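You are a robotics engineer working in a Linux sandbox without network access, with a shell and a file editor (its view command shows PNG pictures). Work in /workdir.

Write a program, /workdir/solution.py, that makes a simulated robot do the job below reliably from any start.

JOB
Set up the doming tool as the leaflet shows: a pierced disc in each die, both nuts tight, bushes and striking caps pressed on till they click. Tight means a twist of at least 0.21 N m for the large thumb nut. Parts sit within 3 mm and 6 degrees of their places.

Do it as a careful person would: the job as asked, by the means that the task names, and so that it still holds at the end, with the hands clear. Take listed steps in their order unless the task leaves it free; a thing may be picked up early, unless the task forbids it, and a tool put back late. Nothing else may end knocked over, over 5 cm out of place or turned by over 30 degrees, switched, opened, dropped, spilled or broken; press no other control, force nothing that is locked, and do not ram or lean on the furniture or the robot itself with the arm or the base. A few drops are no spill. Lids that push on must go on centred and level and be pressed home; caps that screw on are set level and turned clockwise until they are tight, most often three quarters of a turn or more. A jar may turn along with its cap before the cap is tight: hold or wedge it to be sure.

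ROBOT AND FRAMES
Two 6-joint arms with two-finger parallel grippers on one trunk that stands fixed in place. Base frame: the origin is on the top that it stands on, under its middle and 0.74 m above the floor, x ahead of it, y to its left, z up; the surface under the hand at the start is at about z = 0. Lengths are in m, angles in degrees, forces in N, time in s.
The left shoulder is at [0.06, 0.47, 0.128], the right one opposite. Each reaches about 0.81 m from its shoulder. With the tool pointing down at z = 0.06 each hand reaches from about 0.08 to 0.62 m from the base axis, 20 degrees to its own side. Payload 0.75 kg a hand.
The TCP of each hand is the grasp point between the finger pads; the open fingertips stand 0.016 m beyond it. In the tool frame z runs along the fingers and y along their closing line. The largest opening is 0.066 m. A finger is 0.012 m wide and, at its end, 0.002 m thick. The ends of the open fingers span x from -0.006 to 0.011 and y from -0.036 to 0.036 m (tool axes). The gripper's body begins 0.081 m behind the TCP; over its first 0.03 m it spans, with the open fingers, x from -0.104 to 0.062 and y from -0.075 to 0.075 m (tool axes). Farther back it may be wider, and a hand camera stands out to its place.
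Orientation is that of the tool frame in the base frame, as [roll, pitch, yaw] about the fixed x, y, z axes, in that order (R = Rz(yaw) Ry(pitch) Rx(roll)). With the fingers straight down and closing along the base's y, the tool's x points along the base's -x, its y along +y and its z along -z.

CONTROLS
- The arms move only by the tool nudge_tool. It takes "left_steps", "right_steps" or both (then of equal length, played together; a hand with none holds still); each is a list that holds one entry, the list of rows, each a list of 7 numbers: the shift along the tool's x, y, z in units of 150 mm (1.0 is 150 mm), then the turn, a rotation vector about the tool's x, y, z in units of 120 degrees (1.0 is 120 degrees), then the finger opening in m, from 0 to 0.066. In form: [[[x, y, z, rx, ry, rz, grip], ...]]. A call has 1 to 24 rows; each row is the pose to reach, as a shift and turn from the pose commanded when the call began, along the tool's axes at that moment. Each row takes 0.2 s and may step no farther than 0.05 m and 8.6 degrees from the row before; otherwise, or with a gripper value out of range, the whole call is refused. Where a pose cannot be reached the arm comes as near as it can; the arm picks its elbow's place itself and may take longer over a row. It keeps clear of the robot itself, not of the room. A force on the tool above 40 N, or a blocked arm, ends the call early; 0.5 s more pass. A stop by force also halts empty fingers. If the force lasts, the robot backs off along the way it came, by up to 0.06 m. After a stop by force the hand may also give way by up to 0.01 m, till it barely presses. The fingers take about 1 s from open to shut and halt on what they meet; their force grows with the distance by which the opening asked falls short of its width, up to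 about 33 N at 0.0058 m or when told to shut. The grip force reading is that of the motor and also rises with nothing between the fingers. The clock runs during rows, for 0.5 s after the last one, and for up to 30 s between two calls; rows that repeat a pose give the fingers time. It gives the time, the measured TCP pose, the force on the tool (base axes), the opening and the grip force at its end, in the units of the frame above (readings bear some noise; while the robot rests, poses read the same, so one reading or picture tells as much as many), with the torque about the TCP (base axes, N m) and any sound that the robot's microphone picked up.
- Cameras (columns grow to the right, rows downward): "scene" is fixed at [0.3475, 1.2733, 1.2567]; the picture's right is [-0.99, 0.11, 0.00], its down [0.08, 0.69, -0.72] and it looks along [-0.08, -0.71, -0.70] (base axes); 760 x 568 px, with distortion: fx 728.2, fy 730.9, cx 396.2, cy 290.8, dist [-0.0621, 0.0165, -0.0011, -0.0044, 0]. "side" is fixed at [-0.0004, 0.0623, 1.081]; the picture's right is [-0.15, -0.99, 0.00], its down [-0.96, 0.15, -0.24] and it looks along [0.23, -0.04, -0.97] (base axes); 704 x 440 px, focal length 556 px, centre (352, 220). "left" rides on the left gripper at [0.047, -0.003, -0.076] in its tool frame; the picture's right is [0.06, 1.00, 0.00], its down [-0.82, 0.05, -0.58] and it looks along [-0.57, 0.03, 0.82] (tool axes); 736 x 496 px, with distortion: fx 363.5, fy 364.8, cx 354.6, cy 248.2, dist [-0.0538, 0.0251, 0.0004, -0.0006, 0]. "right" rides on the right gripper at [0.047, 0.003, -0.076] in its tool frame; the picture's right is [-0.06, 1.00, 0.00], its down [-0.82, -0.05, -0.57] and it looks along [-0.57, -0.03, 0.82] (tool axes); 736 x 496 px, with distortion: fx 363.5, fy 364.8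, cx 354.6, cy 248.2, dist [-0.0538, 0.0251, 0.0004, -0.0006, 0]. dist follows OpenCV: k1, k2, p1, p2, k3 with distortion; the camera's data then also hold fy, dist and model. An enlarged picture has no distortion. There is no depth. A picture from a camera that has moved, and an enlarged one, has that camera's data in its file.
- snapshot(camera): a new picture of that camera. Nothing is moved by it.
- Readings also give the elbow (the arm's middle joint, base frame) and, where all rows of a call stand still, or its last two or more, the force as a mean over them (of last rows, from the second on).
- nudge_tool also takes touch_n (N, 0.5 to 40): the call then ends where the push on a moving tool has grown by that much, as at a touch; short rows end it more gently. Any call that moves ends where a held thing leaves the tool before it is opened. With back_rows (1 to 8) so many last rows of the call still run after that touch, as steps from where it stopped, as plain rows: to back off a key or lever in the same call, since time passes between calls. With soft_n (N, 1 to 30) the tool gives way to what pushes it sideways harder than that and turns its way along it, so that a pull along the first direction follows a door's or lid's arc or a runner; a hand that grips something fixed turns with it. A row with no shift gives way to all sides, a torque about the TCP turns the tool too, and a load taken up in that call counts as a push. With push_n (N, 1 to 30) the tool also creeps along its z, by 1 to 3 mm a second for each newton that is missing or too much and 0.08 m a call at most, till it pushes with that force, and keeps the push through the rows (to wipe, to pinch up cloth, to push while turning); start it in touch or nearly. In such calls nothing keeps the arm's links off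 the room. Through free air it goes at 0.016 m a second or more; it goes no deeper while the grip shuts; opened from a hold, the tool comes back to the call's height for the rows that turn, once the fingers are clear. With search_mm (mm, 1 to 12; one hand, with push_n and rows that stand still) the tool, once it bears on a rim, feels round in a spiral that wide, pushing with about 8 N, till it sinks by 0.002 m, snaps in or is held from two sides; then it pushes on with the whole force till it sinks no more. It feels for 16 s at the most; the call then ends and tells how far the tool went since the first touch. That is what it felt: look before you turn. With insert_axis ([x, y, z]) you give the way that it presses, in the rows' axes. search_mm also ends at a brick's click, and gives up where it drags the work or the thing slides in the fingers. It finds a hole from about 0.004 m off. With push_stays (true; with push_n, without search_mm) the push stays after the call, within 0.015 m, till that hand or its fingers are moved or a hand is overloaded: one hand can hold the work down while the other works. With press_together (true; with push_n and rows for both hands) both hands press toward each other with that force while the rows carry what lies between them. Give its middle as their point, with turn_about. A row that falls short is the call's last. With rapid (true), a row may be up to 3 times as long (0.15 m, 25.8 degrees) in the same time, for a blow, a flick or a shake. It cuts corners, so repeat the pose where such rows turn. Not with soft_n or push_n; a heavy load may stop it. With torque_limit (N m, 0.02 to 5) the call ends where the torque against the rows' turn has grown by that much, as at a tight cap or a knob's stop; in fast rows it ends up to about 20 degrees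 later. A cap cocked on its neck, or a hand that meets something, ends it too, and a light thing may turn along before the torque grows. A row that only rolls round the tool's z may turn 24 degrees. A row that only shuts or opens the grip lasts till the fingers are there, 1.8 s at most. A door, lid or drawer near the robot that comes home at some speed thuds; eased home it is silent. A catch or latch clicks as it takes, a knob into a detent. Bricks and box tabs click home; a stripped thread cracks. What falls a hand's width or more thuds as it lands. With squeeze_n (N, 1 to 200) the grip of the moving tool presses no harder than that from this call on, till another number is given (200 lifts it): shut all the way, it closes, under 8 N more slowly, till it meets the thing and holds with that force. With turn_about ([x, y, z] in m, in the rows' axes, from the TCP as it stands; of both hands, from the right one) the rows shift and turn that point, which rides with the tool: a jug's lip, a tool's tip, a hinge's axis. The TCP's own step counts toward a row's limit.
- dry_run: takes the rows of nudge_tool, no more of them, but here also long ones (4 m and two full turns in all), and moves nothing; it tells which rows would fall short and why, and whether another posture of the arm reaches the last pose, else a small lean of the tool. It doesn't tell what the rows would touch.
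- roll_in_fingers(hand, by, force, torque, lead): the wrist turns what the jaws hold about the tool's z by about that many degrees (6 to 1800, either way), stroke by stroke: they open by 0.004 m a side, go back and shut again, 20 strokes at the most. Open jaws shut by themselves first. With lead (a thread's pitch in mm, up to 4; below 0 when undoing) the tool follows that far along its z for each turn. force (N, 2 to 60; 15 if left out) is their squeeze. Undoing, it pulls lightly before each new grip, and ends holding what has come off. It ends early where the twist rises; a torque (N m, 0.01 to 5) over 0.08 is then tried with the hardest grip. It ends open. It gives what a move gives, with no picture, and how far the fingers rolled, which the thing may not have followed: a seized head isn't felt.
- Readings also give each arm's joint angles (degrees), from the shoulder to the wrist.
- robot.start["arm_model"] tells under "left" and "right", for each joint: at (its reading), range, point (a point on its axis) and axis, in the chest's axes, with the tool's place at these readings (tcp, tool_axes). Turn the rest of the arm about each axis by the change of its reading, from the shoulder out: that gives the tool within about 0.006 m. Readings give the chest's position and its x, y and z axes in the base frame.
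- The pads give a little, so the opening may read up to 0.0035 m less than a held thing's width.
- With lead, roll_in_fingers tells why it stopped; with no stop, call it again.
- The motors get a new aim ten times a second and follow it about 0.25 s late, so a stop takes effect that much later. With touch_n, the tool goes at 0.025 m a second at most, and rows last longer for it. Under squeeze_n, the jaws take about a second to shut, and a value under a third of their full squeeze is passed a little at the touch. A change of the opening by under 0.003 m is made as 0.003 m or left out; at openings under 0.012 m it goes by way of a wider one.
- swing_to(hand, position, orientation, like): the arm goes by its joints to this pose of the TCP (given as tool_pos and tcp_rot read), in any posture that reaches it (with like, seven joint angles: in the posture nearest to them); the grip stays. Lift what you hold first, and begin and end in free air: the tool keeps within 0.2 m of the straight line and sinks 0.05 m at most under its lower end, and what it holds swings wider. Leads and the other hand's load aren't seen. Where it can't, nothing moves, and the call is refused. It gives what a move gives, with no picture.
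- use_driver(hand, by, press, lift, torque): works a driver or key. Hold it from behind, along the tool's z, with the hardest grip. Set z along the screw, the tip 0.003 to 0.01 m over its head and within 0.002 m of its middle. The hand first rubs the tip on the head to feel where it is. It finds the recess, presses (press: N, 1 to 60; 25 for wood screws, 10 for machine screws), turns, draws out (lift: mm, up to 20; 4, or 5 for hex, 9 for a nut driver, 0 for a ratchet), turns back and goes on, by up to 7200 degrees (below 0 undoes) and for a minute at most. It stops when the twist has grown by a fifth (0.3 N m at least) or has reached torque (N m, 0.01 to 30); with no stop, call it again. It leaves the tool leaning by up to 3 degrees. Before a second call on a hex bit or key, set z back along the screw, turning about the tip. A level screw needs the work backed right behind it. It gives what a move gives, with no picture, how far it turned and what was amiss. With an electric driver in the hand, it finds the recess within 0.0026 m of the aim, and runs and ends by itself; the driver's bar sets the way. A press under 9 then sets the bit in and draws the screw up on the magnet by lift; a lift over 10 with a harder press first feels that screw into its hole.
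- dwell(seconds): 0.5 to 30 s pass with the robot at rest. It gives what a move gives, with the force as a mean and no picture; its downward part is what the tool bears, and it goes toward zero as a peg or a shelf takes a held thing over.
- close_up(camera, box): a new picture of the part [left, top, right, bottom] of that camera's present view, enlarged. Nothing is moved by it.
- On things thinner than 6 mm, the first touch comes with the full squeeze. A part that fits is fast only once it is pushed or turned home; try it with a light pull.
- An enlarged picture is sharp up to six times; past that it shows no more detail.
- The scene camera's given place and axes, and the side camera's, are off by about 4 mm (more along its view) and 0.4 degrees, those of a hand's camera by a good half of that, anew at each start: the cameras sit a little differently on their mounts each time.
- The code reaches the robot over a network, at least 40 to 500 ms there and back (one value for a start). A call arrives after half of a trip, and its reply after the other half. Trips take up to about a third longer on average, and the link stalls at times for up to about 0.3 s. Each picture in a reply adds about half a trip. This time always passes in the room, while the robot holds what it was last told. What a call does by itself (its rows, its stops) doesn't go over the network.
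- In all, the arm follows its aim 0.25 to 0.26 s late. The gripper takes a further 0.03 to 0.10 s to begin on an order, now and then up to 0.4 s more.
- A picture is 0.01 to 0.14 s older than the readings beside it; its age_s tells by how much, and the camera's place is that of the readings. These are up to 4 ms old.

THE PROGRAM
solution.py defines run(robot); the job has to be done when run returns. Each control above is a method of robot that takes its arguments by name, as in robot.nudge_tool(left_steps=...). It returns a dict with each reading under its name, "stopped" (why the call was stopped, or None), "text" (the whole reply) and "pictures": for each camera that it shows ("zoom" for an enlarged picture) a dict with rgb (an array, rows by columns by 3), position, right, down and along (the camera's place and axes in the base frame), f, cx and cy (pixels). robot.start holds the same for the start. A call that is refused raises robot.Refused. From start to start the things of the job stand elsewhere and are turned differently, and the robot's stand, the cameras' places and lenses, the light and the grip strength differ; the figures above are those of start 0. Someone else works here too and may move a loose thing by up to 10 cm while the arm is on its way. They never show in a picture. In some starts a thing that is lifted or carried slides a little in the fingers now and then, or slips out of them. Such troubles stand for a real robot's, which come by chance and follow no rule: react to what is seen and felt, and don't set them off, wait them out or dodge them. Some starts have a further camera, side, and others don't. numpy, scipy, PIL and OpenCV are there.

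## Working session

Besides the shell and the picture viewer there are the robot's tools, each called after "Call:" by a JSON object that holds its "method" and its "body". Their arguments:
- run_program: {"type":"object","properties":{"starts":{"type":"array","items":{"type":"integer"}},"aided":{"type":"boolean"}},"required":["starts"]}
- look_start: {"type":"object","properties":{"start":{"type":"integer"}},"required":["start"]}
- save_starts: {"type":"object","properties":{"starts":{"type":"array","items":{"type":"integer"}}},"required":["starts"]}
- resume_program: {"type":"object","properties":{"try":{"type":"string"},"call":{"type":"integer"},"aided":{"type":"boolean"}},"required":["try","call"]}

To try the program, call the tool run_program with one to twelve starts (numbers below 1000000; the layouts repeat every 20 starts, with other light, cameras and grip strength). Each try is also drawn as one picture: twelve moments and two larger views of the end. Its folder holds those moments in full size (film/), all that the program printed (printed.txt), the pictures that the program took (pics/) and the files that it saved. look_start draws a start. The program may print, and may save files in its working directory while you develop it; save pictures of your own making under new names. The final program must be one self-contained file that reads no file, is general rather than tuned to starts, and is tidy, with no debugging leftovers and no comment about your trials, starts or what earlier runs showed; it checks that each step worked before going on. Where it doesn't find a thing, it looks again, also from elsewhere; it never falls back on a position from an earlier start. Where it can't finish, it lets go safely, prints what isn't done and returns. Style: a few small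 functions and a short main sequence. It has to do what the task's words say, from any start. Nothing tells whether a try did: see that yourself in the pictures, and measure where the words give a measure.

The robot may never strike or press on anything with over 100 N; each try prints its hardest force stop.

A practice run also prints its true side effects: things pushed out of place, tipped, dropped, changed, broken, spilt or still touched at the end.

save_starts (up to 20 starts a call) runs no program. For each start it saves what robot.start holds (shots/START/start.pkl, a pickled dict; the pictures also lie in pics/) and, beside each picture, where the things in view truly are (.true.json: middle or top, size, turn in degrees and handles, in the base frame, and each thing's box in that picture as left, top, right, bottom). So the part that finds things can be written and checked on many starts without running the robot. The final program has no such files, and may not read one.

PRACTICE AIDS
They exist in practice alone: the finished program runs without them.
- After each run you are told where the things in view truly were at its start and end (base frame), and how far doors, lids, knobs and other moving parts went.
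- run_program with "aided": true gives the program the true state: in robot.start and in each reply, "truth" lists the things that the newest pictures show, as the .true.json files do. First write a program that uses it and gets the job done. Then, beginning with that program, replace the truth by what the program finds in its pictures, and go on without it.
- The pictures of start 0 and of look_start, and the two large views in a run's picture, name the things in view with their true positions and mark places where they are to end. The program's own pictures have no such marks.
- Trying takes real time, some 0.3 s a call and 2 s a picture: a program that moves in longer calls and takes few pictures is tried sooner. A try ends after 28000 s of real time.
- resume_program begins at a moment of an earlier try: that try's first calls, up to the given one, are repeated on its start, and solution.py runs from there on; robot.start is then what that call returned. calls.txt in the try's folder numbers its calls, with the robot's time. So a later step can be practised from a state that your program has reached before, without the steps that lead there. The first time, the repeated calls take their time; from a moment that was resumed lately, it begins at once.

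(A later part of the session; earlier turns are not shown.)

View /workdir/v/a.png

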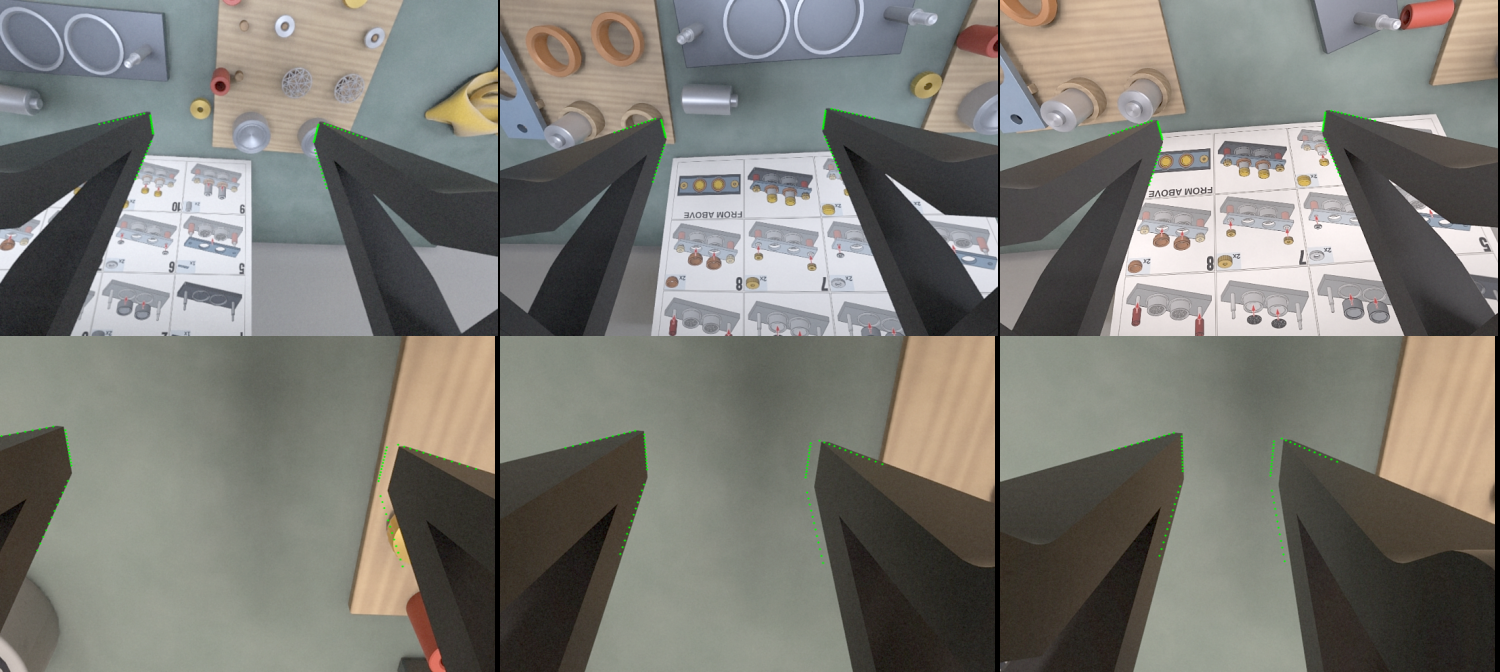

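```bash
cd /workdir && ls -la && cat core0.py && cat kin.py && cat xlib.py && cat truth.py && cat sheet.py
```

```text
total 1639992
drwxr-xr-x  9 agent agent      4096 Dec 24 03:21 .
drwxr-xr-x 22 root  root       4096 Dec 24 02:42 ..
drwxr-xr-x  2 agent agent      4096 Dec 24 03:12 __pycache__
-rw-r--r--  1 agent agent 559752161 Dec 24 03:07 ba0.pkl
-rw-r--r--  1 agent agent      2533 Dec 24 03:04 ba0.py
-rw-r--r--  1 agent agent 559752021 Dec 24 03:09 ba1.pkl
-rw-r--r--  1 agent agent       662 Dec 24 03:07 ba1.py
-rw-r--r--  1 agent agent      8163 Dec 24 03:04 core0.py
-rw-r--r--  1 agent agent      2505 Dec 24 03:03 dims0.py
-rw-r--r--  1 agent agent       799 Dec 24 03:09 err0.py
-rw-r--r--  1 agent agent      2045 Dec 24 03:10 err1.py
-rw-r--r--  1 agent agent      2311 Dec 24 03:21 fing0.py
-rw-r--r--  1 agent agent      1020 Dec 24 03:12 fr0.py
-rw-r--r--  1 agent agent       518 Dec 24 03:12 fr1.py
-rw-r--r--  1 agent agent      1510 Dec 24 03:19 fr2.py
-rw-r--r--  1 agent agent 559714934 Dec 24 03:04 init0.pkl
-rw-r--r--  1 agent agent       764 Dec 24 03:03 init0.py
-rw-r--r--  1 agent agent      1470 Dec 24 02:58 kin.py
-rw-r--r--  1 agent agent       568 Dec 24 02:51 ortho.py
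drwxr-xr-x  2 agent agent      4096 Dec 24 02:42 pics
drwxr-xr-x  8 agent agent      4096 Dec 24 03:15 runs
-rw-r--r--  1 agent agent      1007 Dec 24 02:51 sheet.py
drwxr-xr-x 22 agent agent      4096 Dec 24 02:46 shots
-rw-r--r--  1 agent agent      1229 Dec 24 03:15 solution.py
drwxr-xr-x  2 agent agent      4096 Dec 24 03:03 src
drwxr-xr-x  3 agent agent      4096 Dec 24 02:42 start0
-rw-r--r--  1 agent agent       958 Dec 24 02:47 truth.py
drwxr-xr-x  2 agent agent      4096 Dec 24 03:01 v
-rw-r--r--  1 agent agent      2736 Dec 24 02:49 xlib.py
"""first vision core, used for measuring"""
import numpy as np, cv2
from scipy.spatial.transform import Rotation as Rot
from kin import *
inv=np.linalg.inv
def unit(v): return v/np.maximum(np.linalg.norm(v,axis=-1,keepdims=True),1e-12)
def xf(T,P): return P@T[:3,:3].T+T[:3,3]
def flat(x,y,z,yaw): return pose(rotv([0,0,yaw]),[x,y,z])
def twist(w,c):
    R=rotv(w[3:]); return pose(R,c+w[:3]-R@c)
class Pic:
    def __init__(s,p):
        s.rgb=p['rgb']; s.h,s.w=s.rgb.shape[:2]
        s.f=np.array([p['f'],p.get('fy',p['f'])]); s.c=np.array([p['cx'],p['cy']]); s.dist=p.get('dist',np.zeros(5))
        s.T=pose(Rot.from_matrix(np.array([p['right'],p['down'],p['along']]).T).as_matrix(),p['position']); s.T0=s.T.copy()
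        I=np.log(cv2.GaussianBlur(s.rgb.astype(np.float32),(0,0),0.8)+6)
        s.F=np.dstack([I.mean(-1),2.5*(I[...,0]-I[...,1]),2.0*(I[...,2]-I[...,1])])
    def proj(s,P,T=None):
        T=s.T if T is None else T
        C=(P-T[:3,3])@T[:3,:3]; n=C[...,:2]/np.maximum(C[...,2:],1e-3)
        k1,k2,p1,p2,_=s.dist; a,b=n[...,0],n[...,1]; r=a*a+b*b; k=1+k1*r+k2*r*r
        return np.stack([a*k+2*p1*a*b+p2*(r+2*a*a),b*k+p1*(r+2*b*b)+2*p2*a*b],-1)*s.f+s.c-OFF
    def at(s,img,uv):
        uv=uv.astype(np.float32); sh=uv.shape[:-1]; uv=uv.reshape(len(uv),-1,2)
        return cv2.remap(img,uv,None,cv2.INTER_LINEAR,borderMode=cv2.BORDER_REPLICATE).reshape(sh+img.shape[2:])
OFF=0.5
def lathe(prof,x=0,y=0): return ('l',x/1000,y/1000,np.array(prof,float)/1000)
def box(a,b,z0,z1,holes=()): return ('b',a/2000,b/2000,z0/1000,z1/1000,np.array(holes,float).reshape(-1,2)/1000)
def samples(shape,eye,n=48):
    P=[];Tn=[];N=[]
    a=(np.arange(n)+.5)*2*np.pi/n; rad=np.c_[np.cos(a),np.sin(a),0*a]; tan=np.c_[-np.sin(a),np.cos(a),0*a]; up=np.array([0,0,1.])
    def rim(c,r,z,nr,nz): P.append(c+rad*r+up*z); Tn.append(tan); N.append(rad*nr+up*nz)
    def line(p,q,nm,k): t=(np.arange(k)[:,None]+.5)/k; P.append(p+(q-p)*t); Tn.append(np.tile(unit(q-p),(k,1))); N.append(np.tile(nm,(k,1)))
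    for s in shape:
        if s[0]=='l':
            c=np.array([s[1],s[2],0]); pr=s[3]; d=unit(np.roll(pr,-1,0)-pr); nm=np.c_[d[:,1],-d[:,0]]; vn=unit(nm+np.roll(nm,1,0))
            for (r,z),v in zip(pr,vn):
                if r>0: rim(c,r,z,*v)
            e=(eye-c)[:2]; b=np.arctan2(e[1],e[0])
            for (r,z),(r1,z1),v in zip(pr,np.roll(pr,-1,0),nm):
                if v[0]>0.99:
                    h=np.arccos(min(1,r/np.linalg.norm(e)))
                    for g in (b+h,b-h):
                        u=np.array([np.cos(g),np.sin(g),0]); line(c+u*r+up*z,c+u*r1+up*z1,u,10)
        else:
            _,A,B,z0,z1,holes=s; K=np.array([[-A,-B,0],[A,-B,0],[A,B,0],[-A,B,0]])
            for z,sg in ((z0,-1),(z1,1)):
                for p,q in zip(K,np.roll(K,-1,0)): line(p+up*z,q+up*z,unit(unit(p+q)+sg*up),40)
                for x,r in holes: rim(np.array([x,0,0]),r,z,-.7,.7*sg)
    return np.vstack(P),np.vstack(Tn),np.vstack(N)
def blocks(shape,o,P):
    d=P-o; hit=np.zeros(len(P),bool)
    with np.errstate(all='ignore'):
      for s in shape:
        if s[0]=='l':
            oo=o-[s[1],s[2],0]; pr=s[3]
            for (r,z),(r1,z1) in zip(pr,np.roll(pr,-1,0)):
                if r==0 and r1==0: continue
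                if abs(z1-z)<1e-7:
                    t=(z-oo[2])/d[:,2]; rr=np.hypot(oo[0]+t*d[:,0],oo[1]+t*d[:,1]); hit|=(t>0)&(t<1)&((rr-r)*(rr-r1)<0); continue
                k=(r1-r)/(z1-z); r0=r+k*(oo[2]-z); g=k*d[:,2]
                A=d[:,0]**2+d[:,1]**2-g*g; B=d[:,0]*oo[0]+d[:,1]*oo[1]-g*r0; C=oo[0]**2+oo[1]**2-r0*r0; q=np.sqrt(B*B-A*C)
                for t in ((-B+q)/A,(-B-q)/A):
                    zz=oo[2]+t*d[:,2]; hit|=(t>0)&(t<1)&((zz-z)*(zz-z1)<0)
        else:
            _,A,B,z0,z1,holes=s; ta=(np.array([-A,-B,z0])-o)/d; tb=(np.array([A,B,z1-3e-4])-o)/d
            t0=np.maximum(np.minimum(ta,tb).max(1),0); t1=np.minimum(np.maximum(ta,tb).min(1),1); h=t0<t1
            for x,r in holes:
                h&=~np.all([np.hypot(o[0]+t*d[:,0]-x,o[1]+t*d[:,1])<r for t in (t0,t1)],0)
            hit|=h
    return hit
def world_samples(pic,bodies,T=None,vis=True,occ=()):
    T=pic.T if T is None else T
    eye=T[:3,3]; P=[];Tn=[];N=[]
    for sh,B in bodies:
        p,t,n=samples(sh,xf(inv(B),eye)); P.append(xf(B,p)); Tn.append(t@B[:3,:3].T); N.append(n@B[:3,:3].T)
    P,Tn,N=np.vstack(P),np.vstack(Tn),np.vstack(N)
    if not vis: return P,Tn
    uv=pic.proj(P,T); C=(P-eye)@T[:3,:3]
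    ok=(uv>4).all(1)&(uv<[pic.w-5,pic.h-5]).all(1)&(C[:,2]>0.02)&(np.abs(C[:,0])<1.3*C[:,2])&(np.abs(C[:,1])<1.0*C[:,2])
    Q=P+N*0.00015
    for sh,B in list(bodies)+list(occ):
        Bi=inv(B); k=np.flatnonzero(ok); ok[k[blocks(sh,xf(Bi,eye),xf(Bi,Q[k]))]]=False
    k=np.flatnonzero(ok&(P[:,2]>-0.01))
    if hasattr(pic,'mask') and len(k): k=k[pic.at(pic.mask,uv[k])==0]
    return P,Tn,k
def search(pic,P,Tn,reach,sigma):
    uv=pic.proj(P); t=unit(pic.proj(P+Tn*1e-4)-uv); n=np.c_[-t[:,1],t[:,0]]
    d=np.arange(-reach-1,reach+1.01,0.5)
    G=uv[:,None,None]+d[None,:,None,None]*n[:,None,None]+np.array([-2,0,2.])[None,None,:,None]*t[:,None,None]
    S=pic.at(pic.F,G).mean(2); g=np.linalg.norm(S[:,2:]-S[:,:-2],axis=-1); d=d[1:-1]
    peak=(g[:,1:-1]>=g[:,2:])&(g[:,1:-1]>g[:,:-2]); sat=g/(g+0.06)
    sc=np.where(peak,sat[:,1:-1]**2*np.exp(-0.5*(d[1:-1]/sigma)**2),0); j=sc.argmax(1)+1; i=np.arange(len(P))
    a,b,c=g[i,j-1],g[i,j],g[i,j+1]; off=d[j]+0.25*np.clip((a-c)/np.minimum(a-2*b+c,-1e-9),-1,1)
    return uv+off[:,None]*n,n,np.where(sc.max(1)>0,sat[i,j]**2,0),off
def fitcam(pic,bodies,sched=(10,6,4,3,2,2),prior=(0.01,0.05),occ=()):
    W0=np.diag(1/np.repeat(prior,3)**2); x=np.zeros(6)
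    for reach in sched:
        P,Tn,k=world_samples(pic,bodies,occ=occ); P,Tn=P[k],Tn[k]
        if len(k)<10: return 0,0,None
        E,n,w,off=search(pic,P,Tn,reach*1.5,reach); c=pic.T[:3,3].copy()
        for _ in range(3):
            res=lambda T:((pic.proj(P,T)-E)*n).sum(1)
            r=res(pic.T); J=np.array([(res(twist(e*1e-6,c)@pic.T)-r)/1e-6 for e in np.eye(6)]).T
            ww=w/(1+(r/(0.35*reach))**2)**2
            H=J.T@(ww[:,None]*J)+W0
            dx=-np.linalg.solve(H,J.T@(ww*r)+W0@x); x+=dx; pic.T=twist(dx,c)@pic.T
    return np.mean((np.abs(r)<1)*(w>0.15)),len(k),inv(H)
def coarse(pic,bodies,span=36,step=2,rolls=(-.06,-.03,0,.03,.06)):
    P,Tn,k=world_samples(pic,bodies); P,Tn=P[k],Tn[k]
    if len(k)<10: return
    sel=np.random.default_rng(0).permutation(len(P))[:350]; P,Tn=P[sel],Tn[sel]
    Fb=cv2.GaussianBlur(pic.F,(0,0),1.5); gx=cv2.Sobel(Fb,-1,1,0)/8; gy=cv2.Sobel(Fb,-1,0,1)/8
    St=np.dstack([(gx*gx).sum(-1),(gx*gy).sum(-1),(gy*gy).sum(-1)])
    St/=(St[...,0]+St[...,2]+0.03**2)[...,None]
    if hasattr(pic,'mask'): St[pic.mask>0]=0
    best=(-1,None); g=np.arange(-span,span+1,step)/pic.f[0]
    for ro in rolls:
        Ws=np.array([[a,b,ro] for a in g for b in g]); Rs=Rot.from_rotvec(Ws).as_matrix()
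        uv0=pic.proj(P); t=unit(pic.proj(P+Tn*1e-4)-uv0); nn=np.c_[t[:,1]**2-t[:,0]**2*.5,-3*t[:,0]*t[:,1],t[:,0]**2-t[:,1]**2*.5]
        C=(P-pic.T[:3,3])@pic.T[:3,:3]
        uv=pic.proj(C[None]@Rs,np.eye(4))
        sc=(pic.at(St,uv)*nn).sum(-1).mean(1); j=sc.argmax()
        if sc[j]>best[0]: best=(sc[j],Rs[j])
    pic.T=pic.T@pose(best[1],[0,0,0])
def draw(pic,bodies,scale=1,gamma=0.7):
    o=(255*(pic.rgb/255.)**gamma).astype(np.uint8); o=cv2.resize(o,None,fx=scale,fy=scale,interpolation=cv2.INTER_CUBIC)
    P,Tn,k=world_samples(pic,bodies)
    for u,v in (pic.proj(P[k])+.5)*scale-.5: cv2.circle(o,(int(u*16),int(v*16)),14,(0,255,0),-1,cv2.LINE_AA,4)
    return o
def fingermask(pic,side,Tread,opening):
    m=np.zeros((pic.h,pic.w),np.uint8)
    for sg in (-1,1):
        F=np.array([[13,-2,16],[-2,-2,16],[13,4,16],[24,22,-35],[24,2,-35],[-35,1,-50],[-35,25,-50],[30,4,-55],[30,26,-55]])/1000
        F[:,1]=sg*(F[:,1]+opening/2)
        uv=pic.proj(xf(Tread,F),pic.T0) if not pic.dist.any() else ((xf(Tread,F)-pic.T0[:3,3])@pic.T0[:3,:3]); 
        if pic.dist.any(): uv=uv[:,:2]/uv[:,2:]*pic.f*0.98+pic.c
        cv2.fillConvexPoly(m,cv2.convexHull(np.clip(uv,-3e4,3e4).astype(np.int32)),1)
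    pic.mask=cv2.dilate(m,np.ones((9,9)))
import numpy as np
from scipy.spatial.transform import Rotation as Rot
J6=[0,1,3,4,5,6]
def rotv(w):
    a=np.linalg.norm(w)
    K=np.array([[0,-w[2],w[1]],[w[2],0,-w[0]],[-w[1],w[0],0]])
    return np.eye(3)+np.sinc(a/np.pi)*K+0.5*np.sinc(a/2/np.pi)**2*K@K
def pose(R,p):
    T=np.eye(4); T[:3,:3]=R; T[:3,3]=p; return T
class Chain:
    def __init__(s,m,chest=(0,0,0.128)):
        s.at=np.radians(m['at'])[J6]; s.pt=np.array(m['point'])[J6]+chest
        s.ax=np.array(m['axis'])[J6]; s.ax/=np.linalg.norm(s.ax,axis=1)[:,None]
        s.T0=pose(Rot.from_matrix(np.array(m['tool_axes']).T).as_matrix(),np.array(m['tcp'])+chest)
    def fk(s,q,jac=False):
        T=np.eye(4); A=[];P=[]
        for a,p,d in zip(s.ax,s.pt,q-s.at):
            A.append(T[:3,:3]@a); P.append(T[:3,:3]@p+T[:3,3])
            R=rotv(a*d); T=T@pose(R,p-R@p)
        T=T@s.T0
        if not jac: return T
        A=np.array(A);P=np.array(P)
        return T,np.vstack([np.cross(A,T[:3,3]-P).T,A.T]),A,P
    def ik(s,T,q):
        q=q.copy()
        for _ in range(20):
            F,J,_,_=s.fk(q,True)
            e=np.r_[T[:3,3]-F[:3,3],Rot.from_matrix(T[:3,:3]@F[:3,:3].T).as_rotvec()]
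            q+=np.linalg.solve(J.T@J+1e-8*np.eye(6),J.T@e)
            if np.abs(e).max()<1e-7: break
        return q
def readT(r,side): return pose(Rot.from_euler('xyz',r[side+'_tcp_rot'],degrees=True).as_matrix(),r[side+'_tool_pos'])
def readq(r,side): return np.radians(r[side+'_joint angles'])[J6]
"""exploration helpers (development only)"""
import numpy as np, pickle, time
from scipy.spatial.transform import Rotation as Rot
DOWN=np.diag([-1.,1,-1])
def Rz(a): return Rot.from_euler('z',a,degrees=True).as_matrix()
def Ry(a): return Rot.from_euler('y',a,degrees=True).as_matrix()
def Rx(a): return Rot.from_euler('x',a,degrees=True).as_matrix()
LOG=[]
def save():
    pickle.dump(LOG,open('log.pkl','wb'))
class Arm:
    def __init__(s,robot,side,shared):
        s.robot,s.side,s.sh=robot,side,shared
        s.grip=min(0.066,s.r[side+'_opening']+0.0001)
        s.cp,s.cR=s.p.copy(),s.R.copy()
    @property
    def r(s): return s.sh['r']
    @property
    def p(s): return np.array(s.r[s.side+'_tool_pos'])
    @property
    def R(s): return Rot.from_euler('xyz',s.r[s.side+'_tcp_rot'],degrees=True).as_matrix()
    @property
    def q(s): return np.array(s.r[s.side+'_joint angles'])
    @property
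    def F(s): return np.array(s.r[s.side+'_ft_force'])
    def rows(s,rows,**kw):
        r=s.robot.nudge_tool(**{s.side+'_steps':[[list(map(float,x)) for x in rows]]},**kw)
        s.sh['r']=r
        return r
    def cmd(s,p,R=None,grip=None,step=0.04,rstep=8.0,hold=0,**kw):
        if R is None: R=s.cR
        if grip is not None: s.grip=grip
        while True:
            d=s.cR.T@(np.array(p)-s.cp); w=Rot.from_matrix(s.cR.T@R).as_rotvec(degrees=True)
            n=max(1,int(np.ceil(max(np.linalg.norm(d)/step,np.linalg.norm(w)/rstep))))
            m=min(n,24-hold)
            rows=[[*(d*(i+1)/n/0.15),*(w*(i+1)/n/120),s.grip] for i in range(m)]
            if m==n: rows+=[rows[-1]]*hold
            r=s.rows(rows,**kw)
            s.cp=s.cp+s.cR@d*m/n; s.cR=s.cR@Rot.from_rotvec(w*m/n,degrees=True).as_matrix()
            if r['stopped']: s.cp,s.cR=s.p.copy(),s.R.copy()
            if m==n or r['stopped']: return r
    def err(s):
        return np.round((s.p-s.cp)*1000,1), np.round(Rot.from_matrix(s.R@s.cR.T).as_rotvec(degrees=True),1)
    def pic(s,tag='',box=None,cam=None):
        cam=cam or s.side
        if box is None: r=s.robot.snapshot(camera=cam); p=r['pictures'][cam]
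        else: r=s.robot.close_up(camera=cam,box=list(map(int,box))); p=r['pictures']['zoom']
        LOG.append(dict(tag=tag,cam=cam,pic=p,box=box,read={k:v for k,v in s.r.items() if k not in('pictures','text','truth')},truth=r.get('truth')))
        return p
def arms(robot):
    sh={'r':robot.start}
    return Arm(robot,'left',sh),Arm(robot,'right',sh)
def box_at(p,P,half):
    d=np.array(P)-p['position']; z=d@p['along']
    u,v=p['cx']+p['f']*(d@p['right'])/z, p['cy']+p['f']*(d@p['down'])/z
    h=half*p['f']/z
    H,W=p['rgb'].shape[:2]
    w=h*W/H
    u=np.clip(u,w,W-w); v=np.clip(v,h,H-h)
    return [u-w,v-h,u+w,v+h]
import json,glob,pickle
def things(s):
    out=[]
    for f in glob.glob(f'/workdir/shots/{s}/pics/000_*.true.json'):
        d=json.load(open(f))
        for t in d['things']:
            if not any(o['name']==t['name'] and o['centre']==t['centre'] for o in out): out.append(t)
    return sorted(out,key=lambda t:(t['name'],t['centre'][1]))
if __name__=='__main__':
    for s in range(20):
        st=pickle.load(open(f'shots/{s}/start.pkl','rb'))
        print('==',s,list(st['pictures']),st['pictures']['scene']['position'],st['pictures'].get('side',{}).get('position'), 'sh',st['arm_model']['left']['point'][1])
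        L={}
        for t in things(s):
            L.setdefault(t['name'],[]).append('(%d,%d,%d%s%s)'%(*[round(1000*c) for c in t['centre']],' y%d'%t['yaw'] if t['name'] in('die bolster','guide plate') or t['tilt'] else '',' T%d'%t['tilt'] if t['tilt'] else ''))
        print('  '+'; '.join(k.split()[-1]+''.join(v) for k,v in L.items()))
import sys,pickle,numpy as np,cv2
from PIL import Image
def sheet(imgs,out,cols=3,w=600,labels=None):
    T=[]
    for k,i in enumerate(imgs):
        i=np.ascontiguousarray(i); h=int(w*496/736)
        s=min(w/i.shape[1],h/i.shape[0])
        j=cv2.resize(i,(int(i.shape[1]*s),int(i.shape[0]*s)),interpolation=cv2.INTER_AREA if s<1 else cv2.INTER_CUBIC)
        t=np.zeros((h,w,3),np.uint8); t[:j.shape[0],:j.shape[1]]=j
        if labels: cv2.putText(t,str(labels[k]),(5,18),0,0.55,(255,255,0),1,cv2.LINE_AA)
        T.append(t)
    while len(T)%cols: T.append(np.zeros_like(T[0]))
    Image.fromarray(np.vstack([np.hstack(T[i:i+cols]) for i in range(0,len(T),cols)])).save(out)
if __name__=='__main__':
    L=pickle.load(open(sys.argv[1]+'/log.pkl','rb'))
    sel=[l for l in L if l['tag'] in sys.argv[2].split(',')]
    sheet([l['pic']['rgb'] for l in sel],'/workdir/v/a.png',cols=int(sys.argv[3]) if len(sys.argv)>3 else 3,w=int(sys.argv[4]) if len(sys.argv)>4 else 600,labels=[l['tag'] for l in sel])
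```

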